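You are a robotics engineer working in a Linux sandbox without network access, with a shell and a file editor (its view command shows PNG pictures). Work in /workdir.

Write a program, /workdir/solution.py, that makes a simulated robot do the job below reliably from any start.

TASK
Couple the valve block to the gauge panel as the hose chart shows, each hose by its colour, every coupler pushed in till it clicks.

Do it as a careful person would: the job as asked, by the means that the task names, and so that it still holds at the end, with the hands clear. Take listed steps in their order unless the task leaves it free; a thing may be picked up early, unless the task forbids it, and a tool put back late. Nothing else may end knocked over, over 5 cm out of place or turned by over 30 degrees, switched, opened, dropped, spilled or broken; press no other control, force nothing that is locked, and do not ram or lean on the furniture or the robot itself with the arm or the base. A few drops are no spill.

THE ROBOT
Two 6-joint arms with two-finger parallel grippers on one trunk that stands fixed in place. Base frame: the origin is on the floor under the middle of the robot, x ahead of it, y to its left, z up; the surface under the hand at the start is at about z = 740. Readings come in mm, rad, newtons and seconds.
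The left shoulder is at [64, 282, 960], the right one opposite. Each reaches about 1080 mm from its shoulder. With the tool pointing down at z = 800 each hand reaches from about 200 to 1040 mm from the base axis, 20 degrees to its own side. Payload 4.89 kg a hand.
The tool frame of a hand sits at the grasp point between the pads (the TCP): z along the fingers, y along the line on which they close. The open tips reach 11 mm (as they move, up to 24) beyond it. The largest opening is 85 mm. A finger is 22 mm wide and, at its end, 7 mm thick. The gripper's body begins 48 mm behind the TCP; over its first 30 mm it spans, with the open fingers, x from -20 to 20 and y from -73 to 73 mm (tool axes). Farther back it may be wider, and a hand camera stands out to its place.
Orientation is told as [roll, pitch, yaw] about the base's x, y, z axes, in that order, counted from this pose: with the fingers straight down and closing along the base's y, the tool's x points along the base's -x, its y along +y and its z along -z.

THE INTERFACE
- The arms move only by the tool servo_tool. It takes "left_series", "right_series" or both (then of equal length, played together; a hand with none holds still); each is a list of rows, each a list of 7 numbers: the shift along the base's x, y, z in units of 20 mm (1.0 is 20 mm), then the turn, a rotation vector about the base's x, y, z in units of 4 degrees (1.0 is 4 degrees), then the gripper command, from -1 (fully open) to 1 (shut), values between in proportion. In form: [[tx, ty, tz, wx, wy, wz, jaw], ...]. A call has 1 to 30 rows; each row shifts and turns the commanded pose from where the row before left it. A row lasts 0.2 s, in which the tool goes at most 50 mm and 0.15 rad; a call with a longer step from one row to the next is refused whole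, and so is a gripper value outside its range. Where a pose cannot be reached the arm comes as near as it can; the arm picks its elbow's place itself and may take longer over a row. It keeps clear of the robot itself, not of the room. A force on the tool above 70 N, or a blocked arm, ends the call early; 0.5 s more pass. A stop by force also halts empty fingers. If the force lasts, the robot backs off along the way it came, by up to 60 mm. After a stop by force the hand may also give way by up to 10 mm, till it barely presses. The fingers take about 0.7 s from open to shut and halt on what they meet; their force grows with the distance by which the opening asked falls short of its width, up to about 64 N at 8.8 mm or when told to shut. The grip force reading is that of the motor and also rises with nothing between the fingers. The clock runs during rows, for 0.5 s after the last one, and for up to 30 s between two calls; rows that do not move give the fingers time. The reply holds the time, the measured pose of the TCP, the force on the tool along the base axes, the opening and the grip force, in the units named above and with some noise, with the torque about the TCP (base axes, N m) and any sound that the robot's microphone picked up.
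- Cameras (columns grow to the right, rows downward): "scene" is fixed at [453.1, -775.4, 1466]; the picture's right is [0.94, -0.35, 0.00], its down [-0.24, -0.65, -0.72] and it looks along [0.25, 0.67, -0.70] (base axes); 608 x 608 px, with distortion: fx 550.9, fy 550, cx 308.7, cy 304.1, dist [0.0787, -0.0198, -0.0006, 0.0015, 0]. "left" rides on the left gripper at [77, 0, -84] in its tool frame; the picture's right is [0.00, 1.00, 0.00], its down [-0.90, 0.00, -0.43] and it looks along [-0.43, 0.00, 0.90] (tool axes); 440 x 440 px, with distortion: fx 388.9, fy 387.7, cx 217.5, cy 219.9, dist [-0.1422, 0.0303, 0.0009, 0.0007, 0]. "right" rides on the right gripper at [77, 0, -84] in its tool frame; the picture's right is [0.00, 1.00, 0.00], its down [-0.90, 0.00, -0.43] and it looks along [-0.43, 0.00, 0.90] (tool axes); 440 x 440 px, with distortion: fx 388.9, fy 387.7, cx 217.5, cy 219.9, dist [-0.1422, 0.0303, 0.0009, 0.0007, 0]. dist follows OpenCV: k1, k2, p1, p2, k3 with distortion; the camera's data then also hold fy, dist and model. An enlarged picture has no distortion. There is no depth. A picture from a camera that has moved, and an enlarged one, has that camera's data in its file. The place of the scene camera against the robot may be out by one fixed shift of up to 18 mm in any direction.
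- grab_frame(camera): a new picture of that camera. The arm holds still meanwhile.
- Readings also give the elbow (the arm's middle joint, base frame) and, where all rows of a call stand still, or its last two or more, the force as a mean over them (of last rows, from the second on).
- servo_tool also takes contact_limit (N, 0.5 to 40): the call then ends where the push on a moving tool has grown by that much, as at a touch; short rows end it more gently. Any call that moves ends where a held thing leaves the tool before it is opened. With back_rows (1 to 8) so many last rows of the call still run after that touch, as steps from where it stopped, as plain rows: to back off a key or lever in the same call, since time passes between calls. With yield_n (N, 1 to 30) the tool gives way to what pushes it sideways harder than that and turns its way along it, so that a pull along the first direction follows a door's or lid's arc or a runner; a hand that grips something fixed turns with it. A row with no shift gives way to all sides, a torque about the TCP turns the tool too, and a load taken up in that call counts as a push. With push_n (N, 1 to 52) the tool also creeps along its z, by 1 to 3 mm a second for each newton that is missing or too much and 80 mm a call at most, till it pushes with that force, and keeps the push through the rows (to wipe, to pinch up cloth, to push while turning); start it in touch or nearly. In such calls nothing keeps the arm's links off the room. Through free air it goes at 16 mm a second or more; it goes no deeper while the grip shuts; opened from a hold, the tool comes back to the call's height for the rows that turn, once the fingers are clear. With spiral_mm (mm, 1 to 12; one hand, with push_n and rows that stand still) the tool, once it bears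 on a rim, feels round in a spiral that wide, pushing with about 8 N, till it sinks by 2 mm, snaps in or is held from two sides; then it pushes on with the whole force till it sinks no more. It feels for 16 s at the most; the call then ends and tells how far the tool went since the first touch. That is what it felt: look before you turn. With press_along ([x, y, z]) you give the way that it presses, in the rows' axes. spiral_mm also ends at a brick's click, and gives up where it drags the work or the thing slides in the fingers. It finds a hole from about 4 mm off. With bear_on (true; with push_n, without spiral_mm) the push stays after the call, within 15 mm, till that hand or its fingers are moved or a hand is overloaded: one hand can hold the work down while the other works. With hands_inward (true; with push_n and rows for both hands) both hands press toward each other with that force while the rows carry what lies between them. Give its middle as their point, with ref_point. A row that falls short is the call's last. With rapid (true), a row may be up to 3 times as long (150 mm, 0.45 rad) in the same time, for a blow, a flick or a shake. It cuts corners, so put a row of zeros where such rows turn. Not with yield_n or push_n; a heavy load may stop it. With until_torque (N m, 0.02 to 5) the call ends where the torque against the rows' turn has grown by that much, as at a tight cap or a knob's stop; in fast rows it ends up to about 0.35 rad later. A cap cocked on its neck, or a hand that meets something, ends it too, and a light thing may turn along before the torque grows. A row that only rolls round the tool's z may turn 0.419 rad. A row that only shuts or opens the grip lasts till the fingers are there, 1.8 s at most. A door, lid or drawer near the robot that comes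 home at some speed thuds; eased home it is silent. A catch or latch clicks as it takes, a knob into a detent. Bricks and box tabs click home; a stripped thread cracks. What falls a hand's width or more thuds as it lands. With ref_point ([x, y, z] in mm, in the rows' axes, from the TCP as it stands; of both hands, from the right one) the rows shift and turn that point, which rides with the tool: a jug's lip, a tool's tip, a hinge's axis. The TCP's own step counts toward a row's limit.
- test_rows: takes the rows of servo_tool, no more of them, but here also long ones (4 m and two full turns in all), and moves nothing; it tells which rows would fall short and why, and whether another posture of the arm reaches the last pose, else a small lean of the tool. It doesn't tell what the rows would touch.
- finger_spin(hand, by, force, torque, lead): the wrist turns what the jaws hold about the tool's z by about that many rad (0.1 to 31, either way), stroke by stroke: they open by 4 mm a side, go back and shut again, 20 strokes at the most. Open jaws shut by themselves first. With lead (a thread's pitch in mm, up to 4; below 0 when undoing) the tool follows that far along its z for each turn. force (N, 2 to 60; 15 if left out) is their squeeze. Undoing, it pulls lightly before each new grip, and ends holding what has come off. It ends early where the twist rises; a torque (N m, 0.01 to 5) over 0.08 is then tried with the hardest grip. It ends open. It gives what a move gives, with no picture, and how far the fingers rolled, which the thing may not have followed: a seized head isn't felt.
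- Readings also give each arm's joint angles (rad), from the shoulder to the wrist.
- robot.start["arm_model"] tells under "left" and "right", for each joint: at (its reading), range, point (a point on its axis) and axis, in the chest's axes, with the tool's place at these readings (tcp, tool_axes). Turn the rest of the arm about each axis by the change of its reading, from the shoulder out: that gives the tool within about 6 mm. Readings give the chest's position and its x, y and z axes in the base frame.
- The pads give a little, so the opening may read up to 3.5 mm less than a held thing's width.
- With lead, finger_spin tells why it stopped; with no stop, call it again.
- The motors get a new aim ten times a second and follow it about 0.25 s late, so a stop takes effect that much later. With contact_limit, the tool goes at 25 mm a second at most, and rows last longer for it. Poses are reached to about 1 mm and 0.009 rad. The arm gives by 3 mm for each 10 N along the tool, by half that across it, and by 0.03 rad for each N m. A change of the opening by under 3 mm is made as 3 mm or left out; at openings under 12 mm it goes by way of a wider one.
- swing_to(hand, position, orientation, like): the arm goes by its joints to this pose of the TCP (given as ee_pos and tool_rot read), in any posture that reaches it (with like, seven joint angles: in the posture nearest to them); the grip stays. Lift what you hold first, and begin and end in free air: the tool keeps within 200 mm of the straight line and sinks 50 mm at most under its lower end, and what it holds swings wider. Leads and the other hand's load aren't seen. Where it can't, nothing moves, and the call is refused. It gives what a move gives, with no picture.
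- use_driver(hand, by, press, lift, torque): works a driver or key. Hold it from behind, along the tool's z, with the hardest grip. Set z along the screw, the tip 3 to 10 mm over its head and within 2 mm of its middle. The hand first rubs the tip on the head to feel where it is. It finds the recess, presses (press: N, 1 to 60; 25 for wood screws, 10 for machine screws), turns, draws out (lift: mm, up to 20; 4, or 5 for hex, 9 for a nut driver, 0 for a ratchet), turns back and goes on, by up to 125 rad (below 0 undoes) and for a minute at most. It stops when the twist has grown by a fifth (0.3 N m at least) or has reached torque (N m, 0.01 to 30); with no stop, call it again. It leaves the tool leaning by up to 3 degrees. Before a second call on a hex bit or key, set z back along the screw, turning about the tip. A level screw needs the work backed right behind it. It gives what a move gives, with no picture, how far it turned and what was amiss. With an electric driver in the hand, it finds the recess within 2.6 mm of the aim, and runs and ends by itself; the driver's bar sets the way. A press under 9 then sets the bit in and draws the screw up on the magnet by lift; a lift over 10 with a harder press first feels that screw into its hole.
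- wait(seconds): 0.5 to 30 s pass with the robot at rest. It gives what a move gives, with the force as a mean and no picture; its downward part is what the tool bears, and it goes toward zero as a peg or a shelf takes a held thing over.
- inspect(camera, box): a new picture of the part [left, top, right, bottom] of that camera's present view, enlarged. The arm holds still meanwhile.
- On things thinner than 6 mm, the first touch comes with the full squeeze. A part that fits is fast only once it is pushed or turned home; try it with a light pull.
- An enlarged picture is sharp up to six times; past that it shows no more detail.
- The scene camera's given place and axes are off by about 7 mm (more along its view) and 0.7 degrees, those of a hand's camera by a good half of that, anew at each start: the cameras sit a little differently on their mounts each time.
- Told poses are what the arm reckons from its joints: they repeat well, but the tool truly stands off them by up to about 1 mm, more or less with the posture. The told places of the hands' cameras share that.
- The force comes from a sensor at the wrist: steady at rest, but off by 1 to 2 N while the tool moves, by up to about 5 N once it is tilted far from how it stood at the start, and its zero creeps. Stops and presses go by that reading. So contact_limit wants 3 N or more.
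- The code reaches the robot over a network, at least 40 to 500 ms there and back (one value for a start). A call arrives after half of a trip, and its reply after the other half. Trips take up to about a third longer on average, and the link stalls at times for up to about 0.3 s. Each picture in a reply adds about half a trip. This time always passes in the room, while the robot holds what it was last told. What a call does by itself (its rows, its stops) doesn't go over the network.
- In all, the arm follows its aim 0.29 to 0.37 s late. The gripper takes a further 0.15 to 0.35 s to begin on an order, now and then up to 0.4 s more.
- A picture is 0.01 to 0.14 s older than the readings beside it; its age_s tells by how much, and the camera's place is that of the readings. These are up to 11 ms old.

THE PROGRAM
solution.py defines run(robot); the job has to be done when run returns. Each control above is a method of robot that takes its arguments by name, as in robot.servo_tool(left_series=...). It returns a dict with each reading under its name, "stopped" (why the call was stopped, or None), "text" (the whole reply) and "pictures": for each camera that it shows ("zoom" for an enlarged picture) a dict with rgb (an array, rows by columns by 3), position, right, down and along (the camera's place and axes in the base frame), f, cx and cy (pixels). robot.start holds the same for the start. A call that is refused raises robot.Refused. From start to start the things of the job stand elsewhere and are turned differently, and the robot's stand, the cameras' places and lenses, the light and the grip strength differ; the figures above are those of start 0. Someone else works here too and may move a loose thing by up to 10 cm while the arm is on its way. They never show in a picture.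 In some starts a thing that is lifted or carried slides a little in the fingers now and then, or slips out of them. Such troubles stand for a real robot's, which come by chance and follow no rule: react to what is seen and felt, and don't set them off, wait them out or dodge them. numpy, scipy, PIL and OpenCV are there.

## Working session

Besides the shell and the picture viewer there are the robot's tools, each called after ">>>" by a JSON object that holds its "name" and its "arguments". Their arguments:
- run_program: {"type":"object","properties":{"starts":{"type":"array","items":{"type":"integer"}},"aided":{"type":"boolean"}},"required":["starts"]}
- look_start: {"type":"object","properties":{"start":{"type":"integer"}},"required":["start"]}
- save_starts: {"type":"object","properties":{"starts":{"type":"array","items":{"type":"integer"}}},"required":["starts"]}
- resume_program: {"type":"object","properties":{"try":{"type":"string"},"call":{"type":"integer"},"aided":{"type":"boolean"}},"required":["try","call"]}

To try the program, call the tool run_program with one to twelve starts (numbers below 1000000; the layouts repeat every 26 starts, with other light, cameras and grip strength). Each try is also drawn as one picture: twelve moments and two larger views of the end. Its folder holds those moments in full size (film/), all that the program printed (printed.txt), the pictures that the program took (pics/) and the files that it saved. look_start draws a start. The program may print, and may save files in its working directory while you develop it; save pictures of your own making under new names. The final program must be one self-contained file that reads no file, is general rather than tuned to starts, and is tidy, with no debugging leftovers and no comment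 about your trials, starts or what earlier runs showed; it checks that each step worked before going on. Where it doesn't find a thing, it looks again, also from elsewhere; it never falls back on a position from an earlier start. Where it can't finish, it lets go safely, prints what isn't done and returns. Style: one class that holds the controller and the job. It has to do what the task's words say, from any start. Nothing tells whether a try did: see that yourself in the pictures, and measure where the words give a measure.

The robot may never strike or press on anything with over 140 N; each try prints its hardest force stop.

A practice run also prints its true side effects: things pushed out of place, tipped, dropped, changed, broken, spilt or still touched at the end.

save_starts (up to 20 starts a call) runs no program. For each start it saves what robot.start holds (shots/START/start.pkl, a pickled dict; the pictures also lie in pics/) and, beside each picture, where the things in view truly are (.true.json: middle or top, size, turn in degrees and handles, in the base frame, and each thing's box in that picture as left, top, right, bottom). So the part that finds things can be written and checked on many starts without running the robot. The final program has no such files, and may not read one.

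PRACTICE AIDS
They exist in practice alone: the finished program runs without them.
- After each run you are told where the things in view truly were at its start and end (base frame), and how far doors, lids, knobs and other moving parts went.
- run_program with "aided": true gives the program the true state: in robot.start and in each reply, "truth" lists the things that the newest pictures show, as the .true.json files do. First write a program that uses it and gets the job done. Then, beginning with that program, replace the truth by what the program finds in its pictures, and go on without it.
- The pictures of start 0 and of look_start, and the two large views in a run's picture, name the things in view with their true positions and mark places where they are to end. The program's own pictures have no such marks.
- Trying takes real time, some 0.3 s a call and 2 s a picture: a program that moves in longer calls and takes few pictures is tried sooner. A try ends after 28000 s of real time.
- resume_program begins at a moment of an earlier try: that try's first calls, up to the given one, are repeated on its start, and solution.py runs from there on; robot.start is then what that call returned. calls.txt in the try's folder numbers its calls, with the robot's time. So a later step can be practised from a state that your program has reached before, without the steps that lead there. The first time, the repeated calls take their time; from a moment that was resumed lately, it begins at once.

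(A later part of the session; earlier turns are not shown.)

```bash
cd /workdir && sed -n 800,1150p core.py
```

```text
            light = np.where(own, -1.0, 0.0)
        free = self.unhidden(view) & (own | np.isin(painted, (BARE, BLACK)))     # another hose may cross the sleeve
        shifts, arc = np.arange(-reach - 2.0, reach + 2.1, 0.5), np.radians(np.arange(-50, 51, 10))
        rims = np.array([[(SLEEVE / 2 + by, 7.3 * np.sin(a), -7.3 * np.cos(a)) for a in arc] for by in shifts])
        points = coupler["middle"] + rims @ self.attitude(coupler["yaw"], coupler["tilt"]).T
        profile, clear = self.sample(view, light, points, 0.0), minimum_filter1d(self.sample(view, free, points, False), 17, 0)
        rise = (np.minimum(profile[6:] - profile[:-6], 0.7) * clear[3:-3]).mean(1)
        if rise.max() < 0.3:
            return None
        return np.mean(shifts[3:-3][(rise > 0.9 * rise.max()) & (np.abs(np.arange(len(rise)) - rise.argmax()) < 6)])

    def examine(self, coupler, flip=False):
        """The exact pose of a coupler, from close views on either side of it, or None."""
        side = self.side_of(coupler)
        flip ^= bool(side * self.nose_axis(coupler)[1] > 0.7)      # keeps the hand away from the rig
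        yaw, sightings = coupler["yaw"] + 180.0 * flip, []
        for aside in (45.0, -45.0):
            whole = self.look(HANDS[side < 0], coupler["middle"], 280.0, yaw, 20.0, aside)
            found = [c for c in (self.find_couplers(*self.top_view(whole), coupler["colour"]) if whole else [])
                     if np.linalg.norm(c["middle"] - coupler["middle"]) < 20]
            if not found:
                return None
            coupler = min(found, key=lambda c: np.linalg.norm(c["middle"] - coupler["middle"]))
            sightings.append((self.picture(whole["hand"], (whole, coupler["middle"])), coupler))
        fitted = self.fit_sleeve(sightings)
        if fitted is None or not 2.0 < self.to_rig(fitted["middle"])[2] < 45.0:
            return None
        fitted["flat"] = self.to_rig(fitted["middle"])[2] < RADIUS + 2.5 and abs(fitted["tilt"]) < 7
        if fitted["flat"]:
            fitted["middle"][2], fitted["tilt"] = self.origin[2] + RADIUS, 0.0
        return fitted

    def side_of(self, coupler):
        return 1 if self.to_rig(coupler["middle"])[1] > 0 else -1

    def failures_at(self, coupler):
        return sum(np.linalg.norm(coupler["middle"] - place) < 12.0 for place in self.awkward)

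    def find_end(self, colour):
        """The lying coupler of a hose that is best taken, with a hand and a lean for it; None if none is at hand."""
        side = self.side[colour]
        for strips in ((470 * side, 260 * side), (0, -260 * side, -470 * side, 260 * side)):
            plan, light = self.survey(strips)
            couplers = self.find_couplers(plan, light, colour)
            couplers.sort(key=lambda c: max(4.0 - c["score"], 0) + 20 * self.crowding(plan, c) + 3 * self.failures_at(c)
                          + self.best_way(c)[0] + 0.003 * np.linalg.norm(c["middle"] - self.origin))
            for coupler in couplers[:3]:
                while self.failures_at(coupler) < 4:
                    fitted = self.examine(coupler, self.failures_at(coupler) % 2 == 1)
                    way = fitted and self.best_way(fitted)[1]
                    if way:
                        return fitted, *way
                    self.awkward += [coupler["middle"]] * (1 if coupler["score"] > 1.0 and not fitted else 4)
            if any(coupler["score"] > 2.0 for coupler in couplers):
                break
        return None

    def hanging_sleeve(self, view, colour, guess):
        """The line of sight to a sleeve that hangs near a guessed place, or None."""
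        distance = np.linalg.norm(guess - view["origin"])
        scale, (painted, light) = view["K"][0, 0] / distance, self.paint(view, distance)
        mask = painted == COLOURS.index(colour)
        if colour == "black":
            mask |= (painted == BARE) & (light < np.log(0.63))
        mask = cv2.morphologyEx((mask & self.unhidden(view)).astype(np.uint8), cv2.MORPH_CLOSE, self.disc(2.5 * scale))
        count, _, boxes, middles = cv2.connectedComponentsWithStats(cv2.morphologyEx(mask, cv2.MORPH_OPEN, self.disc(11 * scale)))
        options = [(np.linalg.norm(middles[piece] - self.project(view, guess)[0]) / scale, piece) for piece in range(1, count)
                   if 11 < boxes[piece, 2:4].min() / scale and 16 < boxes[piece, 2:4].max() / scale < 45]
        if not options or min(options)[0] > 110.0:
            return None
        ray = self.straighten(view, middles[min(options)[1]])[0] @ view["axes"]
        return ray / np.linalg.norm(ray)

    def await_rest(self, whole, colour, guess):
        """Wait till a hanging sleeve has stopped swinging, or for a minute."""
        for _ in range(10):
            rays = []
            while len(rays) < 3:
                rays.append(self.hanging_sleeve(self.picture(whole["hand"], (whole, guess), 130.0), colour, guess))
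                if rays[-1] is None or np.linalg.norm(rays[-1] - rays[0]) > 0.004:
                    break
                self.pause(0.5)
            else:
                return
            self.pause(5.0)

    def find_hanging(self, hand, colour, guess):
        """The exact pose of a coupler that hangs near a guessed place, from close views of it, or None."""
        heading, sightings = self.heading(hand, guess), []
        for aside in (25.0, -25.0, 0.0, -50.0):
            whole = self.look(hand, guess, 260.0, heading + SIDE[hand] * aside, -30.0)
            ray = self.hanging_sleeve(whole, colour, guess) if whole else None
            if ray is None:
                continue
            guess = whole["origin"] + ray * ((guess - whole["origin"]) @ ray)
            if not sightings:
                self.await_rest(whole, colour, guess)
            zoom = self.picture(hand, (whole, guess))
            ray = self.hanging_sleeve(zoom, colour, guess)
            if ray is None:
                continue
            for other_zoom, other_ray in sightings:
                ranges, miss = np.linalg.lstsq(np.c_[ray, -other_ray], other_zoom["origin"] - zoom["origin"], rcond=None)[:2]
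                if ray @ other_ray < 0.96 and miss[0] < 25.0:
                    coupler = self.fit_hanging((other_zoom, zoom), colour, zoom["origin"] + ranges[0] * ray)
                    if coupler:
                        return coupler
            sightings.append((zoom, ray))
        return None

    def fit_hanging(self, views, colour, middle):
        """The pose of a coupler that two views show near this place; a bent hose may hold it aslant."""
        for yaw, tilt in ((0.0, -90.0), *itertools.product(range(0, 360, 60), [-55.0])):
            coupler = {"colour": colour, "middle": middle, "yaw": yaw, "tilt": tilt}
            for _ in range(2):
                coupler = coupler and self.fit_sleeve([(view, coupler) for view in views])
            if coupler and coupler["tilt"] < -25.0:
                return coupler
        return None

    def order_of_work(self):
        """The colours: a hose before those that it lies on, and otherwise the ones nearest to the rig first.

        A hose that goes to the far end of the valve block will sag over the last gauge port there, so it waits for that one.
        """
        first = 1 if self.busy == "left" else -1
        plan = self.survey([first * y for y in (260, 470, -260, -470)])[0]
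        masks = {colour: (plan == number).astype(np.uint8) for number, colour in enumerate(COLOURS)}
        offset, covered = {}, {}
        for colour, mask in masks.items():
            across = np.nonzero(cv2.morphologyEx(mask, cv2.MORPH_OPEN, self.disc(3)))[1] - BENCH_Y
            offset[colour] = np.median(across) if len(across) else 0.0
            self.side[colour] = 1 if offset[colour] >= 0 else -1
            between = np.zeros(mask.shape, bool)
            for angle, reach in itertools.product(np.radians(np.arange(0, 180, 15)), (6, 10, 15)):
                step = np.round(reach * np.array([np.cos(angle), np.sin(angle)])).astype(int)
                between |= (np.roll(mask, step, (0, 1)) & np.roll(mask, -step, (0, 1))) > 0
            for other in COLOURS:
                covered[colour, other] = np.sum(between & (masks[other] > 0)) if other != colour else 0
        far = {colour: 5 if self.side[colour] > 0 else 0 for colour in COLOURS}
        order, left = [], list(COLOURS)
        while left:
            order.append(min(left, key=lambda colour: (
                sum(covered[colour, other] > 2 * covered[other, colour] + 15 for other in left),
                any(self.chart[colour][1][1] == self.chart[other][0][1] == far[colour]
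                    for other in left if other != colour), abs(offset[colour]))))
            left.remove(order[-1])
        return order

    # ------------------------------------------------------------------ planning a coupler's way

    def anchor(self, colour):
        """The port in which a coupler of this hose stands, or None."""
        return next((port for port in self.chart[colour] if port in self.standing), None)

    def free_ports(self, colour):
        return [port for port in self.chart[colour] if port not in self.standing]

    def grasp_pose(self, coupler, lean):
        """Pose that has the fingertips round a sleeve, with the hand leaning back over the hose."""
        pitch = lean + coupler["tilt"]
        grip = coupler["middle"] - GRIP_BEHIND * self.nose_axis(coupler)
        return grip - self.attitude(coupler["yaw"], pitch) @ GRIP, coupler["yaw"], pitch

    def can_grasp(self, hand, coupler, lean, fixtures):
        place, yaw, pitch = self.grasp_pose(coupler, lean)
        return (0 <= pitch <= 62 and self.reaches(hand, place, yaw, pitch)
                and self.clearance(hand, place, yaw, pitch, fixtures=fixtures) > 5)

    def plug_yaw(self, hand, port, lean):
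        """The best yaw for plugging with a hand that leans so against the coupler, or None."""
        if lean < LEAST_LEAN[port[0]]:
            return None
        mouth = self.port_place(port)
        others = [self.port_place(other) for other in self.standing if other != port]
        options = []
        for yaw in SIDE[hand] * np.arange(-80, 31, 10):     # keeps the wrist away from the other arm
            axes = self.attitude(yaw, lean - 90.0)
            place = mouth + 23.5 * UP - axes @ GRIP
            if not self.reaches(hand, place + 30.0 * UP, yaw, lean - 90.0):
                continue
            if self.clearance(hand, place, yaw, lean - 90.0) < 4:
                continue
            lens = place + axes @ CAMERA
            room = min([np.linalg.norm((lens - other)[:2]) for other in others] + [70.0])
            options.append((0.25 * abs(yaw) - room, yaw))
        return min(options)[1] if options else None

    def best_way(self, coupler):
        """The cost of the best way to take a lying coupler, and its hand and lean or None."""
        free, ways = self.free_ports(coupler["colour"]), [(10.0, None)]
        for (far, hand), lean in itertools.product(enumerate(self.hands_by_distance(coupler["middle"])), range(0, 61, 5)):
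            if not self.can_grasp(hand, coupler, lean, FIXTURES):
                continue
            among_loops = bool(self.standing) and not self.can_grasp(hand, coupler, lean, FIXTURES + LOOPS)
            plugs = [self.plug_yaw(hand, port, lean) is not None for port in free]
            if len(free) == 1:
                cost = 0.0 if plugs[0] and not among_loops else np.inf
            else:
                onward = any(plugs[n] and self.plug_yaw(OTHER[hand], free[1 - n], LEAN) is not None for n in (0, 1))
                cost = 2.0 * (not onward) + 3.0 * among_loops
            ways.append((cost + 2.5 * far + abs(lean - 35) / 100, (hand, lean)))
        return min(ways, key=lambda way: way[0])

    def hanging_place(self, hand):
        """A place beside the rig, on this hand's side, where the other hand reaches a hanging coupler with ease."""
        for x, y in ((0.0, 300.0), (-25.0, 285.0), (-50.0, 270.0), (-70.0, 245.0), (-90.0, 220.0)):
            place = self.to_base([x, SIDE[hand] * y, HOISTED - HANG])
            if self.reaches(OTHER[hand], place, self.heading(OTHER[hand], place), LEAN - 90.0, margin=60.0):
                break
        return place

    def hanging_grasp(self, hand, coupler):
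        """The best pose and lean for taking a hanging coupler, with the hand clear of the hose above it; or None."""
        nose, ways = self.nose_axis(coupler), [(np.inf, None)]
        grip = coupler["middle"] - GRIP_BEHIND * nose
        for off, lean in itertools.product(range(-70, 71, 10), (LEAN, LEAST_LEAN[GAUGE])):
            yaw = 0.8 * self.heading(hand, grip) + off
            x, y, z = nose @ self.turn("z", yaw)
            pitch, roll = lean - np.degrees(np.arccos(-x)), np.degrees(np.arctan2(y, -z))
            pose = grip - self.attitude(yaw, pitch, roll) @ GRIP, yaw, pitch, roll
            if (-80.0 < pitch < -26.0 and self.reaches(hand, *pose)
                    and self.clearance(hand, *pose, fixtures=FIXTURES + LOOPS + LITTER) > 10.0):
                ways.append((abs(off) + abs(roll) + 4.0 * (LEAN - lean), (pose, lean)))
        return min(ways, key=lambda way: way[0])[1]

    def share_out(self, colour):
        """Which of the hands that hold a hose is to plug which of its free ports, the gauge port first; or None."""
        holders = [hand for hand in (self.busy, OTHER[self.busy]) if self.held[hand]]
        for hands in itertools.permutations(holders):
            pairs = list(zip(hands, self.free_ports(colour)))
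            if all(self.held[hand]["sound"] and self.plug_yaw(hand, port, self.held[hand]["lean"]) is not None
                   for hand, port in pairs):
                return pairs
        return None

    # ------------------------------------------------------------------ taking, carrying and laying couplers

    def pick(self, hand, coupler, lean):
        """Go to a lying coupler, look at it once more, and take it."""
        place, yaw, pitch = self.grasp_pose(coupler, lean)
        self.opening[hand] = NARROW if self.failures_at(coupler) else AJAR
        self.awkward.append(coupler["middle"])
        self.travel(hand, place + 22.0 * UP, yaw, pitch)
        self.go(hand, place + 18.0 * UP, yaw, pitch, rest=1)
        view = self.picture(hand)
        seen = self.fit_sleeve([(view, coupler)]) or self.recentred(view, coupler, 10.0)
        if np.linalg.norm(seen["middle"] - coupler["middle"]) > 1.5:
            coupler = seen
            place, yaw, pitch = self.grasp_pose(coupler, lean)
            self.go(hand, place + 14.0 * UP, yaw, pitch, rest=1)
        self.grasp(hand, coupler, lean)
        self.awkward.pop()

    def recentred(self, view, coupler, reach):
        """The coupler, shifted along its axis to where a close view shows it."""
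        ahead = self.sleeve_front(view, coupler, reach)
        if ahead is None:
            raise Trouble(f"the {coupler['colour']} coupler is not between the fingers")
        return {**coupler, "middle": coupler["middle"] + ahead * self.nose_axis(coupler)}

    def grasp(self, hand, coupler, lean):
        """Lower the fingers round a coupler, till they touch the bench if it lies flat, and lift it."""
        place, yaw, pitch = self.grasp_pose(coupler, lean)
        spare = RADIUS + (self.attitude(yaw, pitch) @ (HEEL - GRIP))[2] if coupler["flat"] else 0.0
        self.go(hand, place - (spare + 3.5) * coupler["flat"] * UP, yaw, pitch, speed=3.0, contact_limit=5.0)
        short = self.pose(hand)[0][2] - place[2] + spare
        if short > 2.5:
            self.opening[hand] = 48.0       # a finger that rests on something shoves it aside
            self.shift(hand, -4.0 * UP, speed=1.5, rest=2)
            raise Trouble(f"the fingers met something beside the {coupler['colour']} coupler")
        if coupler["flat"]:
            coupler = {**coupler, "middle": coupler["middle"] + short * UP}
        if self.state["stopped"]:
            self.shift(hand, max(spare + 0.2, 1.0) * UP)
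        self.take_hold(hand, coupler, lean)
        self.shift(hand, 40.0 * UP)
        self.check_grip(hand)

    def take_hold(self, hand, coupler, lean):
        width = self.set_jaws(hand, 0.0)
        if not self.holds_sleeve(hand):
            raise Trouble(f"the grip on the {coupler['colour']} coupler was {width} mm wide")
        place, axes = self.pose(hand)
        tip = coupler["middle"] + (SLEEVE / 2 + NOSE) * self.nose_axis(coupler)
        self.held[hand] = {"colour": coupler["colour"], "lean": lean, "nose": (tip - place) @ axes * [1, 0, 1],
                           "sound": True, "hoists": 0}

    def holds_sleeve(self, hand):
        return -1.2 < self.state[hand + "_width"] - 2 * RADIUS < 1.8

    def check_grip(self, hand):
        if not self.holds_sleeve(hand):
            raise Trouble("the coupler slipped out of the fingers")

    def hoist(self, hand):
        """Lift a hose by the held end till it hangs free beside the rig; gives the place of its other end, roughly."""
        self.take_over(hand)
        held, side = self.held[hand], SIDE[hand]
        yaw, pitch = side * TWISTS[held["hoists"]], np.clip(held["lean"] - 60.0, -45.0, -30.0)
        self.side[held["colour"]], held["hoists"] = side, held["hoists"] + 1
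        x, y, z = self.to_rig(self.pose(hand)[0])
        high = HOISTED + 140.0      # where a hose that is looped round this one drops off
        way = [(self.to_base([max(x, -70.0), y, max(z, 140.0)]), *self.angles(hand)),
               (self.to_base([max(x, -70.0), y, high]), 0.0, -40.0)]
        if side * y < 150.0:        # the hanging end is to pass in front of the coupled hoses
            way += [(self.to_base([-130.0, across, high]), 0.0, -40.0) for across in (y, side * 220.0)]
        end = self.hanging_place(hand)
        top = end + self.turn("z", yaw) @ [held["lean"] - 105.0, 0.0, HANG]
        self.move(hand, way + [(self.at_height(top, high), side * TWISTS[0], -40.0)], speed=25.0, contact_limit=18.0)
        self.move(hand, [(top, yaw, pitch)], speed=15.0)
        self.check_grip(hand)
        return end

    def take_hanging(self, hand, guess):
        """Take the hanging end of the hose that the other hand has hoisted, and bring the two hands side by side."""
        holder = OTHER[hand]
        colour = self.held[holder]["colour"]
        coupler = self.find_hanging(hand, colour, guess)
        self.check_grip(holder)
        way = coupler and self.hanging_grasp(hand, coupler)
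        if not way:
            raise Trouble(f"the hanging end of the {colour} hose was not {'within reach' if coupler else 'found'}")
        (place, *angles), lean = way
        before = place - 70.0 * self.turn("z", angles[0])[:, 0]
        self.opening[hand] = 40.0
        self.move(hand, [(before - 40.0 * self.turn("z", angles[0])[:, 0], *angles), (before, *angles)], speed=20.0)
        self.move(hand, [(place, *angles)], speed=8.0, rest=1)
        self.take_hold(hand, coupler, lean)
        self.check_grip(holder)
        top = self.pose(holder)[0]
        beside = self.at_height(top + SIDE[hand] * SPAN * self.rig_axes[:, 1], CARRIED)
        self.move(hand, [(beside, 0.0, lean - 90.0)], speed=20.0)
        self.move(holder, [(self.at_height(top, CARRIED), -25.0 * SIDE[holder], self.angles(holder)[1])], speed=20.0)
        self.check_grip(hand)

    def carry(self, hand, place, yaw, pitch):
        """Take a held coupler to a pose over a place, above the coupled hoses; a hand on the other end keeps beside it."""
        other = OTHER[hand]
        self.take_over(hand)
        start = self.pose(hand)[0]
        x, y, z = self.to_rig(start)
        if z < CARRIED - 40.0:
            inward = self.to_base([x, np.clip(y, -220.0, 220.0), CARRIED])
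            self.move(hand, [(self.at_height(start, max(z, 130.0)), *self.angles(hand)), (inward, yaw, pitch)], speed=25.0)
        poses = {hand: (self.at_height(place, CARRIED), yaw, pitch)}
        if self.held[other]:
            poses[other] = self.beside(other, place)
        self.move_together(poses)

    def beside(self, hand, place):
```

```bash
cd /workdir && sed -n 1150,1501p core.py
```

```text
    def beside(self, hand, place):
        """The pose in which a hand with a coupler leaves room for the other hand to work at a place."""
        return (self.at_height(place + SIDE[hand] * SPAN * self.rig_axes[:, 1], CARRIED),
                -25.0 * SIDE[hand], max(self.held[hand]["lean"] - 90.0, -50.0))

    def lay_down(self, hand):
        """Put a held coupler down on the bench, as far out as its hose allows."""
        anchor, pitch = self.anchor(self.held[hand]["colour"]), max(self.held[hand]["lean"] - 90.0, -50.0)
        if anchor:
            y = self.label_place(*anchor)[1] + 130.0 * SIDE[hand]
        else:
            y = (SPAN if self.held[OTHER[hand]] else 400.0) * SIDE[hand]
        spot = self.to_base([-90.0, y, 45.0])
        if self.to_rig(self.pose(hand)[0])[2] > HOISTED - 30.0:     # a hanging hose is drawn out, so that it does not kink
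            self.take_over(hand)
            self.move(hand, [(self.to_base([160.0, y, HOISTED - 30.0]), 0.0, -30.0),
                             (self.to_base([-60.0, y, CARRIED]), 0.0, -30.0)], speed=20.0)
        self.carry(hand, spot, 0.0, pitch)
        self.go(hand, spot, 0.0, pitch, speed=15.0, contact_limit=10.0)
        self.release(hand)

    def release(self, hand):
        self.set_jaws(hand, max(AJAR, self.opening[hand]))
        self.held[hand] = None
        self.shift(hand, 40.0 * UP, contact_limit=12.0)

    # ------------------------------------------------------------------ plugging

    def heard_click(self):
        return any("snap" in sound or "click" in sound for sound in self.sounds)

    def nose_in_hand(self, hand):
        """Where the tip of the held coupler is in the tool frame, after a look whether it has slid along."""
        held, (yaw, pitch) = self.held[hand], self.angles(hand)
        coupler = {"colour": held["colour"], "yaw": yaw, "tilt": pitch - held["lean"]}
        coupler["middle"] = self.point(hand, held["nose"]) - (SLEEVE / 2 + NOSE) * self.nose_axis(coupler)
        slid = self.sleeve_front(self.picture(hand), coupler, 10.0) or 0.0
        return held["nose"] + (abs(slid) > 1.5) * slid * self.nose_axis(coupler) @ self.pose(hand)[1]

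    def plug(self, hand, port):
        """Carry the held coupler to a port, set it in and push it till it clicks."""
        held = self.held[hand]
        yaw, pitch = self.plug_yaw(hand, port, held["lean"]), held["lean"] - 90.0
        mouth, axes, ahead = self.port_place(port, hand), self.attitude(yaw, pitch), self.turn("z", yaw)[:, 0]
        place = mouth - axes @ held["nose"]
        detours = [self.turn("z", yaw)[:, :2] @ detour for detour in DETOURS]
        detours = [detour for detour in detours
                   if not detour.any() or self.clearance(hand, place + detour + 7.0 * UP, yaw, pitch) > 2.0]
        detour = detours[self.balks[port] % len(detours)]
        self.carry(hand, place + detour, yaw, pitch)
        self.move(hand, [(place + detour + 60.0 * UP, yaw, pitch)], speed=20.0, rest=1)
        self.check_grip(hand)
        nose = self.nose_in_hand(hand)
        place, held["sound"] = mouth - axes @ nose, False
        for attempt in range(3):
            if attempt:
                self.sweep_mouth(hand, place, yaw, pitch, ahead if attempt == 1 else axes[:, 1])
            elif detour.any():      # low down, it is the side of the sleeve that pushes a hose away
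                self.follow(hand, [(spot + 1.5 * UP, yaw, pitch) for spot in (place + detour, place)], contact_limit=8.0)
            self.go(hand, place + 7.0 * UP, yaw, pitch, speed=10.0, rest=1)
            self.go(hand, place + 5.0 * UP + (0.0, -2.0, 2.0)[attempt] * ahead, yaw, pitch, rest=1)
            self.check_grip(hand)
            if self.enter_bore(hand, nose, mouth):
                break
            self.shift(hand, 30.0 * UP)
        else:
            self.balk(port)
            self.rise(hand, CARRIED)
            raise Trouble(f"the bore of port {self.port_name(port)} was not found")
        self.standing[port], self.held[hand] = held["colour"], None
        if self.heard_click():
            self.clicked.add(port)
            self.back_off(hand, yaw, pitch)
            return
        tip = self.point(hand, nose)
        axis = tip + ahead * ((mouth - tip) @ ahead)
        self.press_home(hand, port, axis + (NOSE + SLEEVE) * UP, yaw, held["lean"])

    def balk(self, port):
        self.balks[port] += 1
        if self.balks[port] > 1:
            self.blocked.add(port)

    def clear_port(self, hand, port):
        """Pinch a hose that may hang low over a port, and lift it away; the other hand waits aside with its coupler."""
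        mouth = self.port_place(port, hand)
        self.blocked.remove(port)
        self.carry(OTHER[hand], *self.beside(OTHER[hand], mouth))
        for yaw in SIDE[hand] * np.array([-80.0, -10.0]):
            for pitch in (-10.0, -25.0):
                place = mouth + 5.0 * UP - self.attitude(yaw, pitch) @ (HEEL + TOE) / 2
                if self.reaches(hand, place + 100.0 * UP, yaw, pitch) and self.clearance(hand, place, yaw, pitch) > 0.0:
                    if self.lift_hose(hand, place, yaw, pitch, (-30.0, 30.0)[self.balks[port] % 2]):
                        return
                    break

    def lift_hose(self, hand, place, yaw, pitch, outward):
        """Shut the fingers at a pose, and draw what they catch up and outward; tells whether they caught anything."""
        self.opening[hand] = AJAR
        self.travel(hand, self.at_height(place, CARRIED), yaw, pitch)
        self.go(hand, place, yaw, pitch, speed=20.0, contact_limit=8.0)
        caught = self.set_jaws(hand, 0.0) > 2.5
        for share in (0.3, 1.0):
            if self.state[hand + "_width"] > 2.5:
                self.go(hand, place + share * self.rig_axes @ [outward, 0.0, 90.0], yaw, pitch, contact_limit=7.0)
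        self.set_jaws(hand, AJAR)
        self.rise(hand, CARRIED)
        return caught

    def sweep_mouth(self, hand, place, yaw, pitch, way):
        """Wipe the nose across a port, to move a hose that may lie on it."""
        self.go(hand, place - 17.0 * way + 22.0 * UP, yaw, pitch, speed=10.0)
        self.go(hand, place - 17.0 * way + 1.5 * UP, yaw, pitch, speed=4.0, contact_limit=5.0)
        self.go(hand, place + 16.0 * way + 1.5 * UP, yaw, pitch, speed=4.0, contact_limit=5.0)

    def enter_bore(self, hand, nose, mouth):
        """Lower the nose into the port below it; tells whether the bore holds it."""
        self.sounds.clear()
        self.shift(hand, -26.0 * UP, speed=2.0, contact_limit=15.0)
        for searched in (False, True):
            self.check_grip(hand)
            *off, depth = mouth - self.point(hand, nose)
            if self.heard_click() or (4.0 < depth < 11.5 and np.hypot(*off) < 8.0 and self.held_sideways(hand)):
                return True
            if searched or depth > 9.0 or depth < -2.5:
                return False
            self.play({hand: [self.row(hand)] * 2}, push_n=18.0, spiral_mm=5.0, press_along=[0.0, 0.0, -1.0])

    def held_sideways(self, hand):
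        """Whether the held coupler meets a wall on both sides."""
        across, pushes = self.pose(hand)[1][:, 1], []
        idle = self.force(hand)
        for by in (2.5, -5.0):
            self.shift(hand, by * across, rest=1)
            pushes.append(-np.sign(by) * (self.force(hand) - idle) @ across)
        self.shift(hand, 2.5 * across)
        return min(pushes) > 1.5 and sum(pushes) > 5.0

    def press_home(self, hand, port, shoulder, yaw, lean):
        """Take a standing coupler by its ferrule and push it home; one that does not click is drawn out again."""
        axes, ahead = self.attitude(yaw, lean - 90.0), self.turn("z", yaw)[:, 0]
        self.sounds.clear()
        for higher in (2.0, 6.0, 10.0):
            self.set_jaws(hand, AJAR - 3.0)
            self.go(hand, shoulder - 0.5 * ahead + higher * UP - axes @ TOE, yaw, lean - 90.0, speed=8.0, rest=1)
            width = self.set_jaws(hand, 0.0)
            if width < 13.5:
                break
        if width < 7.5:
            del self.standing[port]
            self.back_off(hand, yaw, lean - 90.0)
            raise Trouble(f"no coupler stands in port {self.port_name(port)}")
        home = self.point(hand, TOE)[2] < self.port_place(port, hand)[2] + SLEEVE + 2.0
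        if width < 13.5:
            self.rock_down(hand, yaw, PUSHES[min(self.balks[port], len(PUSHES) - 1)])
        if self.heard_click() or (home and 7.5 < self.state[hand + "_width"] < 13.5):
            self.clicked.add(port)
            self.back_off(hand, yaw, lean - 90.0)
            return
        self.balk(port)
        self.draw_out(hand, port, yaw, lean, 5.0)
        raise Trouble(f"no click at port {self.port_name(port)}")

    def rock_down(self, hand, yaw, limit):
        """Push on a coupler's shoulder till it has clicked, or with this force at most; rocking it, so that it cannot wedge."""
        (ahead, across, _), idle = self.turn("z", yaw).T, self.force(hand)
        phase, clicked = np.linspace(0.0, np.pi, 7)[:, None], False
        self.shift(hand, -15.0 * UP - 1.5 * ahead, speed=3.0)
        for swing in range(14):
            push = (self.force(hand) - idle)[2]
            if clicked or self.state[hand + "_width"] < 7.5:
                break
            clicked = self.heard_click()
            if push > (30.0 if clicked else limit):
                break
            path = ((-1) ** (swing + 1) * 4.5 * np.sin(phase) * ahead + (-1) ** (swing // 2) * 2.0 * np.sin(2 * phase) * across
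                    - 2.5 * phase / np.pi * UP)
            self.play({hand: [self.row(hand, step) for step in np.diff(path, axis=0)]})
        self.shift(hand, max(push, 0.0) / STIFFNESS * UP + 1.5 * ahead)

    def back_off(self, hand, yaw, pitch):
        """Let go of a standing coupler and draw the hand away from its hose."""
        self.set_jaws(hand, AJAR - 2.0)
        clear = self.pose(hand)[0] - 40.0 * self.attitude(yaw, pitch - 15.0)[:, 2]
        self.go(hand, clear, yaw, pitch, speed=12.0)
        self.shift(hand, -70.0 * self.attitude(yaw, pitch)[:, 2], speed=20.0)

    def come_to(self, port):
        """Bring a hand's open fingers before the coupler that stands in a port; gives the hand, its yaw and its lean."""
        colour = self.standing.pop(port)
        ways = [(hand, self.plug_yaw(hand, port, lean), lean)
                for hand in self.hands_by_distance(self.port_place(port)) for lean in (50, 60)]
        self.standing[port] = colour
        hand, yaw, lean = next((way for way in ways if way[1] is not None), (None,) * 3)
        if hand is None:
            raise Trouble(f"port {self.port_name(port)} is out of reach")
        axes = self.attitude(yaw, lean - 90.0)
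        before = self.port_place(port, hand) + (SLEEVE + 8.0) * UP - axes @ TOE - 40.0 * self.attitude(yaw, lean - 105.0)[:, 2]
        self.opening[hand] = AJAR - 3.0
        self.travel(hand, before - 70.0 * axes[:, 2], yaw, lean - 90.0)
        self.go(hand, before, yaw, lean - 90.0, speed=15.0, rest=1)
        return hand, yaw, lean

    def press_again(self, port):
        """Come back to a coupler that stands in its port, and push it home."""
        hand, yaw, lean = self.come_to(port)
        self.press_home(hand, port, self.port_place(port, hand) + (SLEEVE - 0.7) * UP, yaw, lean)

    def unplug(self, port):
        hand, yaw, lean = self.come_to(port)
        self.draw_out(hand, port, yaw, lean, 1.0)

    def draw_out(self, hand, port, yaw, lean, gap):
        """Take the sleeve of a coupler that stands about so high over its port's mouth, and pull it out, rocking it."""
        coupler = {"colour": self.standing[port], "middle": self.port_place(port, hand) + (SLEEVE / 2 + gap) * UP,
                   "yaw": yaw, "tilt": -90.0}
        place, _, pitch = self.grasp_pose(coupler, lean)
        ahead = self.turn("z", yaw)[:, 0]
        for _ in range(3):
            self.set_jaws(hand, AJAR - 3.0)
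            idle = self.force(hand)
            self.go(hand, place - 1.5 * UP, yaw, pitch, speed=5.0, rest=1, contact_limit=10.0)
            self.take_hold(hand, coupler, lean)
            held, self.held[hand] = self.held[hand], None
            for swing in range(7):
                self.play({hand: [self.row(hand, UP + (-1) ** swing * step * ahead) for step in (1.2, 1.2, -1.2, -1.2)]})
                if not self.holds_sleeve(hand):
                    break
                if swing >= 3 and (idle - self.force(hand))[2] < 6.0:
                    del self.standing[port]
                    self.clicked.discard(port)
                    self.held[hand] = held
                    self.rise(hand, CARRIED)
                    return
        self.back_off(hand, yaw, pitch)
        raise Trouble(f"the coupler would not come out of port {self.port_name(port)}")

    def check_ports(self):
        """Look whether each sleeve sits on its port; one whose port mostly shows bare no longer counts as clicked."""
        bare = {port: [] for port in self.clicked}
        disc = np.array([(x, y, 0.0) for x, y in itertools.product(range(-6, 7, 2), repeat=2) if np.hypot(x, y) < 6.5])
        for y, yaw, pitch in ((0, 0, -20), (70, -25, -15), (-70, 25, -15), (-70, -20, -30), (70, 20, -30), (0, 0, -5)):
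            view = bare and self.look(self.busy, self.to_base([70.0, y, 60.0]), 370.0, yaw, pitch)
            if not view:
                continue
            painted, light, free = self.paint(view, 370.0)[0], view["rgb"].max(2), self.unhidden(view)
            dark = (light < 0.4 * np.percentile(light, 85)) & np.isin(painted, (BARE, BLACK))
            for port in list(bare):
                colour, mouth = self.standing[port], self.port_place(port)
                own = (dark if colour == "black" else painted == COLOURS.index(colour)) & free
                foot, top = (self.sample(view, own, mouth + points, False).mean() for points in (disc, 0.6 * disc + 22.0 * UP))
                bare[port].append(self.sample(view, (painted == BARE) & ~dark & free, mouth + disc, False).mean())
                if foot > 0.8 and top > 0.6:
                    del bare[port]
        self.clicked -= {port for port, shares in bare.items() if shares and np.median(shares) > 0.45}

    # ------------------------------------------------------------------ the job

    @staticmethod
    def port_name(port):
        return PORT_NAMES[port[0]][port[1]]

    def work_on(self, colour):
        """One step toward having a hose coupled; tells whether there was one to take."""
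        holders, free = [hand for hand in HANDS if self.held[hand]], self.free_ports(colour)
        loose = [port for port in self.chart[colour] if port in self.standing and port not in self.clicked]
        if len(holders) == 1 and len(free) == 2:
            if self.held[holders[0]]["hoists"] < len(TWISTS):
                self.take_hanging(OTHER[holders[0]], self.hoist(holders[0]))
            else:
                self.lay_down(holders[0])
        elif holders:
            pairs = self.share_out(colour)
            if not pairs:       # the worst grip is given up, to take that end anew
                self.lay_down(min(holders, key=lambda hand: (self.held[hand]["sound"], self.held[hand]["lean"])))
            elif len(pairs) == 1 and pairs[0][1] in self.blocked:
                self.clear_port(OTHER[holders[0]], pairs[0][1])
            else:
                self.plug(*min(pairs, key=lambda pair: pair[1] in self.blocked))
        elif loose:
            self.press_again(loose[0])
        else:
            end = self.find_end(colour)
            if end:
                coupler, hand, lean = end
                self.side[colour] = self.side_of(coupler)
                self.pick(hand, coupler, lean)
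            elif self.anchor(colour):       # hoisting the hose by its coupled end brings the other one out
                self.unplug(self.anchor(colour))
            else:
                return False
        return True

    def recover(self):
        """After a step that failed: open and lift a hand that has no coupler rightly in its fingers."""
        for hand in set(HANDS) - self.parked:
            if not (self.held[hand] and self.holds_sleeve(hand)):
                self.release(hand)

    def let_go(self):
        """Put down whatever the hands hold."""
        for hand, step in itertools.product(HANDS, (self.lay_down, self.release)):
            if self.held[hand]:
                self.attempt(step, hand)

    def attempt(self, step, *arguments):
        """What a step gives, or None if it ran into trouble."""
        try:
            return step(*arguments)
        except (Trouble, self.robot.Refused) as trouble:
            print(f"Trouble: {trouble}")
            self.recover()
            return None

    def connect(self, colour, steps):
        """Couple both ends of a hose, in so many steps at the most."""
        for _ in range(steps):
            if self.clicked.issuperset(self.chart[colour]) or self.attempt(self.work_on, colour) is False:
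                break
        self.let_go()

    def undone(self):
        return [f"{colour} hose to port {self.port_name(port)}"
                for colour, ports in self.chart.items() for port in ports if port not in self.clicked]

    def do_job(self):
        self.find_rig()
        for hand in ("right", "left"):
            self.calibrate(hand)
        self.read_chart()
        order = self.order_of_work()
        for _ in range(4):
            for colour in order:
                self.connect(colour, 16)
            self.check_ports()
            for port in set(self.standing) - self.clicked:
                self.connect(self.standing[port], 1)
            if not self.undone():
                return
            self.awkward.clear()

    def run(self):
        self.attempt(self.do_job)
        self.let_go()
        for hand in (self.busy, OTHER[self.busy]):
            self.attempt(self.park, hand)
        undone = self.undone() if self.chart else ["all hoses"]
        print("Not done: " + ", ".join(undone) if undone else "All six hoses are coupled.")


def run(robot):
    HoseJob(robot).run()
```

```bash
cd /workdir && cat dev.py fake.py t20.py vw.py sc.py sm.py mkx.py edlib.py
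```

```text
import pickle, time, traceback, builtins
LOG=None; CAP=3000; SCENES=True
def print(*a):
    global LOG
    LOG=LOG or open('log.txt','w')
    builtins.print(*a,file=LOG,flush=True)
def brief(o):
    if isinstance(o,np.ndarray): return str(np.round(o,1)) if o.size<12 else 'arr'
    if isinstance(o,dict): return '{'+' '.join(brief(v) for k,v in o.items())+'}' if len(o)<9 else 'dict'
    if isinstance(o,(list,tuple)): return '('+' '.join(brief(v) for v in o[:8])+')'
    if isinstance(o,(float,np.floating)): return '%.1f'%o if abs(o)>2 else '%.2f'%o
    return str(o)
class Dev(HoseJob):
    n=0; calls=0; depth=0; verbose=False
    def log(self,*a): print('%6.1f c%d v%d'%(self.state['time_s'],self.calls,self.n),'  '*self.depth,*[brief(x) for x in a])
    def note(self,r):
        self.calls+=1
        if r.get('heard'): self.log('HEARD',r['heard'])
        if r.get('truth'): self.truth=r['truth']
        return super().note(r)
    def dump(self,v,name):
        pickle.dump((v,{k:getattr(self,k) for k in 'origin rig_axes rig mount tint standing clicked chart side awkward busy held parked balks blocked'.split()},self.state.get('truth')),open(name,'wb'))
    def picture(self,*a,**k):
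        v=super().picture(*a,**k)
        self.dump({**v,'rgb':v['rgb'].astype(np.uint8)},f'v{self.n:03d}.pkl'); self.n+=1
        return v
    def play(self,series,**o):
        ok=super().play(series,**o); hand=list(series)[0]
        if (not ok and ('as much as was asked' not in self.state['text'] or o.get('contact_limit',0)>15)) or 'spiral_mm' in o: self.log('!!',str([l[:260] for l in self.state['text'].split('\n') if not l.startswith(('left_','right_','chest','time_s','left joints','right joints'))]))
        if self.verbose: self.log('.',self.point(hand,self.verbose[0])-self.verbose[1],np.array(self.angles(hand)),self.force(hand),self.state[hand+'_width'])
        return ok
    def scene(self): self.note(self.robot.grab_frame(camera='scene'))
    def enter_bore(self,hand,nose,mouth):
        self.verbose=(nose,mouth)
        try: return super().enter_bore(hand,nose,mouth)
        finally: self.verbose=False
    def press_home(self,hand,port,*a):
        self.verbose=(TOE,self.port_place(port,hand))
        try: return super().press_home(hand,port,*a)
        finally: self.verbose=False
    def near(self,colour,p):
        t=[x for x in self.state.get('truth') or [] if x['name']==colour+' coupler']
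        return t and min(t,key=lambda x:np.linalg.norm(np.array(x['centre'])-p))
    def nose_in_hand(self,hand):
        n=super().nose_in_hand(hand); h=self.held[hand]; p,a=self.pose(hand); yaw,pitch=self.angles(hand)
        c={'yaw':yaw,'tilt':pitch-h['lean']}; m=p+a@n-(SLEEVE/2+NOSE)*self.nose_axis(c); x=self.near(h['colour'],p)
        if x: self.log('inhand',(x['centre']-m)@self.attitude(c['yaw'],c['tilt']),x['tilt'],'w',self.state[hand+'_width'])
        return n
    def hanging_sleeve(self,view,colour,guess):
        r=super().hanging_sleeve(view,colour,guess); x=self.near(colour,guess)
        self.log('hang',r is not None,*([x['centre']-guess,self.to_rig(x['centre']),x['tilt']] if x else [])); return r
    def fit_hanging(self,*a):
        r=super().fit_hanging(*a)
        x=r and self.near(r['colour'],r['middle']); self.log('hangfit',r and (r['tilt'],r['yaw'],r['fit'],r['swell']),*([r['middle']-x['centre'],self.to_rig(x['centre']),x['tilt']] if x else []))
        return r
    def pause(self,s):
        if s>2: self.log('swinging')
        super().pause(s)
    def examine(self,c,*a):
        r=super().examine(c,*a)
        t=[x for x in self.state.get('truth') or [] if x['name']==c['colour']+' coupler']
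        if t and r:
            x=min(t,key=lambda x:np.linalg.norm(np.array(x['centre'])-r['middle'])); self.log('err',r['middle']-x['centre'],self.wrap(r['yaw']-x['yaw']-90),x['tilt'])
        if r: self.log('rig',self.to_rig(r['middle']).round(),round(r['yaw']),round(r['tilt']))
        return r
    def work_on(self,colour):
        if self.state['time_s']>CAP: raise SystemError('time cap')
        self.dump(None,f's{self.calls:04d}.pkl')
        try: return super().work_on(colour)
        finally: self.scene() if SCENES else None
    def calibrate(self,hand):
        super().calibrate(hand); self.log(hand,self.rig[hand],self.mount[hand],self.tint[hand])
    def check_ports(self):
        before=set(self.clicked); super().check_ports(); self.log('doubtful',str(before-self.clicked))
def traced(name):
    f=getattr(Dev,name)
    def g(self,*a,**k):
        t=time.process_time(); self.log('>',name,*[x for x in a if not (isinstance(x,np.ndarray) and x.size>12)]) if name in LOUD else None; self.depth+=1
        try: r=f(self,*a,**k)
        finally: self.depth-=1
        if r is not None or name not in LOUD: self.log('<',name,r,'cpu',time.process_time()-t)
        return r
    setattr(Dev,name,g)
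LOUD='work_on pick lay_down hoist take_hanging plug press_home recover sweep_mouth clear_port press_again unplug draw_out'.split()
for _n in LOUD+'hanging_grasp chart_rows order_of_work examine enter_bore held_sideways sleeve_front'.split(): traced(_n)
def run(robot):
    np.set_printoptions(suppress=True,precision=2,linewidth=200)
    j=Dev(robot); t=time.time()
    try: j.run()
    except Exception: print(traceback.format_exc())
    j.scene(); j.log('END real',time.time()-t)
import pickle, numpy as np, sys
sys.path.insert(0,'/workdir')
import core
np.set_printoptions(suppress=True,precision=2,linewidth=200)
class R: pass
def job(start=0):
    r=R(); r.start=pickle.load(open(f'/workdir/shots/{start}/start.pkl','rb')); j=core.HoseJob(r); return j
def load(j,f):
    v,s,t=pickle.load(open(f,'rb')); v['rgb']=v['rgb'].astype(np.float32); j.__dict__.update(s); v['truth']=t; return v
# per first pick of each colour: survey map, free runs of both ends, which was picked; saves maps
from fake import *
from core import *
import glob,re,sys,os
def maps(j,d,ns,strips):
    plan=np.full((685,1280),UNSEEN,np.int8); light,nearest=np.zeros(plan.shape),np.full(plan.shape,np.inf)
    for n,y in zip(ns,strips):
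        v=load(j,f'{d}/v{n:03d}.pkl'); (part,lit),off=j.top_view(v),np.abs(np.arange(-BENCH_Y,BENCH_Y)-y)
        better=(part!=UNSEEN)&(off<nearest)
        plan,light,nearest=np.where(better,part,plan),np.where(better,lit,light),np.where(better,off,nearest)
    return plan,light
out=[]
for d in sorted(glob.glob('runs/02[2457]_start*')):
    j=job(int(d.split('start')[1])%26); L=[l for l in open(d+'/log.txt') if re.match(r' *[\d.]+ c',l)]; seen=set()
    for i,l in enumerate(L):
        if '> work_on' not in l: continue
        colour=l.split()[-1]; n=int(l.split()[2][1:])
        k=next((k for k in range(i+1,len(L)) if '> work_on' in L[k]),len(L)); P=[x for x in L[i:k] if '> pick' in x]
        if not P or colour in seen or any('Trouble' in x or 'recover' in x for x in L[i:k]): continue
        seen.add(colour); mid=np.array(re.search(r'\[(.*?)\]',P[0]).group(1).split(),float)
        load(j,f'{d}/v{n:03d}.pkl'); side=j.side[colour]
        plan,light=maps(j,d,(n,n+1),(470*side,260*side))
        T=next((x for x in L[k:] if '> take_hanging' in x),None); tn=int(T.split()[2][1:]) if T else None
        out.append(dict(d=d,colour=colour,plan=plan,light=light.astype(np.float16),picked=mid,couplers=j.find_couplers(plan,light,colour),take=tn,n=n))
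pickle.dump(out,open('picks.pkl','wb')); print(len(out))
# usage: vw.py rundir cols size n n n...  (v/a.png: pictures, with paint if P in env)
import sys,os,cv2
from fake import *
d=sys.argv[1]; cols,size=int(sys.argv[2]),int(sys.argv[3]); j=job(int(d.split('start')[1].strip('/'))%26)
pal=np.array([[255,0,0],[255,128,0],[255,255,0],[0,200,0],[0,0,255],[0,0,0],[90,90,90],[200,200,200]],np.uint8)
ims=[]
for n in sys.argv[4:]:
    v=load(j,f'{d}/v{int(n):03d}.pkl'); l=[v['rgb'].astype(np.uint8)]
    if os.environ.get('P'): l.append(pal[j.paint(v,v['origin'][2]-740)])
    for im in l:
        im=cv2.resize(im,(size,size),interpolation=cv2.INTER_AREA if size<len(im) else cv2.INTER_CUBIC)[...,::-1].copy(); cv2.putText(im,n,(4,14),0,0.5,(0,255,255),1); ims.append(im)
while len(ims)%cols: ims.append(np.zeros_like(ims[0]))
cv2.imwrite('v/a.png',np.vstack([np.hstack(ims[i:i+cols]) for i in range(0,len(ims),cols)]))
# sc.py rundir cols size t0 t1 [crop]: scene pictures (taken after each work_on step) between two times
import sys,re,glob,cv2,numpy as np
d=sys.argv[1]; cols,size,t0,t1=map(int,sys.argv[2:6]); crop=[int(x) for x in sys.argv[6].split(',')] if len(sys.argv)>6 else (0,0,608,608)
S=[float(l.split()[0]) for l in open(d+'/log.txt') if '> work_on' in l]
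T=[0]+S[1:]+[9998,9999]
ims=[]
for f,t in zip(sorted(glob.glob(d+'/pics/*_scene.png'),key=lambda f:int(f.split('/')[-1].split('_')[0])),T):
    if t0<=t<=t1:
        im=cv2.imread(f)[crop[1]:crop[3],crop[0]:crop[2]]; im=cv2.resize(im,(size,size*im.shape[0]//im.shape[1]),interpolation=cv2.INTER_CUBIC); cv2.putText(im,'%d'%t,(4,14),0,0.5,(0,255,255),1); ims.append(im)
while len(ims)%cols: ims.append(np.zeros_like(ims[0]))
cv2.imwrite('v/a.png',np.vstack([np.hstack(ims[i:i+cols]) for i in range(0,len(ims),cols)]))
import sys,re,os
def summary(d,lim):
    out=[];cur=None;col=None
    for l in open(d+'/log.txt'):
        m=re.match(r' *([\d.]+) c(\d+) v(\d+) +(.*)',l)
        if not m:
            if cur is not None and ('hose:' in l or 'Trouble:' in l): cur.append('['+l.strip().split(': ',1)[-1][:46]+']'); col=None
            elif not l.startswith('  '): out.append([l.strip()])
            continue
        t,c,v,b=m.groups(); w=b.split()
        if b.startswith('> work_on'):
            if w[2]!=col: col=w[2]; cur=['%4d c%s v%s %s'%(float(t),c,v,w[2])]; out.append(cur)
        elif b.startswith('< order'): pass
        elif cur is None: continue
        elif b.startswith('< examine None'): cur.append('x')
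        elif b.startswith('hang False'): cur.append('h?')
        elif b.startswith('swinging'): cur.append('~')
        elif b.startswith('hangfit (') and float(w[1][1:])>-78: cur.append('T%d'%(90+float(w[1][1:])))
        elif b.startswith('hangfit None'): cur.append('f?')
        elif b.startswith('inhand'):
            e=[float(x) for x in re.findall(r'-?[\d.]+',b)]
            if abs(e[0])<40 and (abs(e[0]+1.5)>2.5 or abs(e[2])>2 or e[3]>5): cur.append('IH(%d,%d,%d)'%(e[0],e[2],e[3]))
        elif b.startswith('rig '): cur.append('E(%s)'%','.join('%d'%float(x) for x in re.findall(r'-?[\d.]+',b)))
        elif b.startswith('> pick'): cur.append('pick'+w[2][0]+w[-1])
        elif b.startswith('> plug'): cur.append(w[2][0]+'>'+('PTABRL','123456')[int(w[3][1])][int(w[4][0])])
        elif b.startswith('> '): cur.append({'take_hanging':'take','lay_down':'LAY','press_again':'AGAIN','draw_out':'DRAW','sweep_mouth':'SWEEP','unplug':'UNPLUG','clear_port':'CLEAR'}[w[1]]) if w[1] not in ('press_home','recover','hoist') else None
        elif b.startswith('HEARD'): cur.append(w[1].upper() if w[1]!='snap' else 'ok')
        elif b.startswith('< enter_bore False'): cur.append('nobore')
        elif b.startswith('!!'): cur.append('spiral' if 'first touch' in b else '!!'+''.join(re.findall(r'limit at (\d+)',b))+('reach' if 'reach' in b else '')+('left' if 'left the' in b or 'no longer' in b else '')+('touch' if 'as much as' in b else ''))
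        elif b.startswith('doubtful'): out.append([b]) if 'set()' not in b else None
        elif b.startswith('END'): out.append([t,b])
    print('==',d)
    clean=re.compile(r' *\d+ c\d+ v\d+ \w+ E\([^)]*\) pick\w+ (THUD )?take( ~)*( \w>\w ok){2}$')
    for o in out[:lim]:
        s=' '.join(o)
        if not (os.environ.get('Q') and clean.match(s)): print(s[:260])
for d in sys.argv[2:]: summary(d,int(sys.argv[1]))
# usage: mkx.py state.pkl exp.py  -> solution.py with embedded state
import sys,pickle,base64,zlib
v,s,t=pickle.load(open(sys.argv[1],'rb'))
st=pickle.load(open('/workdir/shots/%d/start.pkl'%(int(sys.argv[1].split('start')[1].split('/')[0])%26),'rb'))
import numpy as np
def plain(o):
    if isinstance(o,np.ndarray): return 'np.array(%r)'%o.tolist()
    if isinstance(o,dict): return '{'+', '.join('%r: %s'%(k,plain(x)) for k,x in o.items())+'}'
    if isinstance(o,set): return 'set(%s)'%plain(list(o))
    if isinstance(o,(list,)): return '['+', '.join(plain(x) for x in o)+']'
    if isinstance(o,(tuple,)): return '('+''.join(plain(x)+', ' for x in o)+')'
    if isinstance(o,np.generic): return repr(o.item())
    return repr(o)
dev=open('dev.py').read().split('def run(robot)')[0]
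open('solution.py','w').write(open('core.py').read()+dev+'\nSAVED='+plain(s)+'\nARM='+repr(st['arm_model'])+'''
def resumed(robot):
    np.set_printoptions(suppress=True,precision=1,linewidth=200)
    robot.start.setdefault('arm_model',ARM)
    j=Dev(robot); j.__dict__.update(SAVED); j.held=j.held or dict.fromkeys(HANDS)
    for h in HANDS: j.opening[h]=0.0 if j.state[h+'_grasp_force']>20 else j.state[h+'_width']
    return j
'''+open(sys.argv[2]).read())
import re
s=open('core.py').read()
def rep(a,b,n=1):
    global s
    assert s.count(a)==n,(s.count(a),a)
    s=s.replace(a,b)
def method(name,new):
    global s
    m=re.search(r'    def %s\(self.*?(?=\n    (def |@static|# ---)|\n\n\ndef run)'%name,s,re.S)
    s=s[:m.start()]+new.strip('\n')+'\n'+s[m.end():]
def save(): open('core.py','w').write(s)
```

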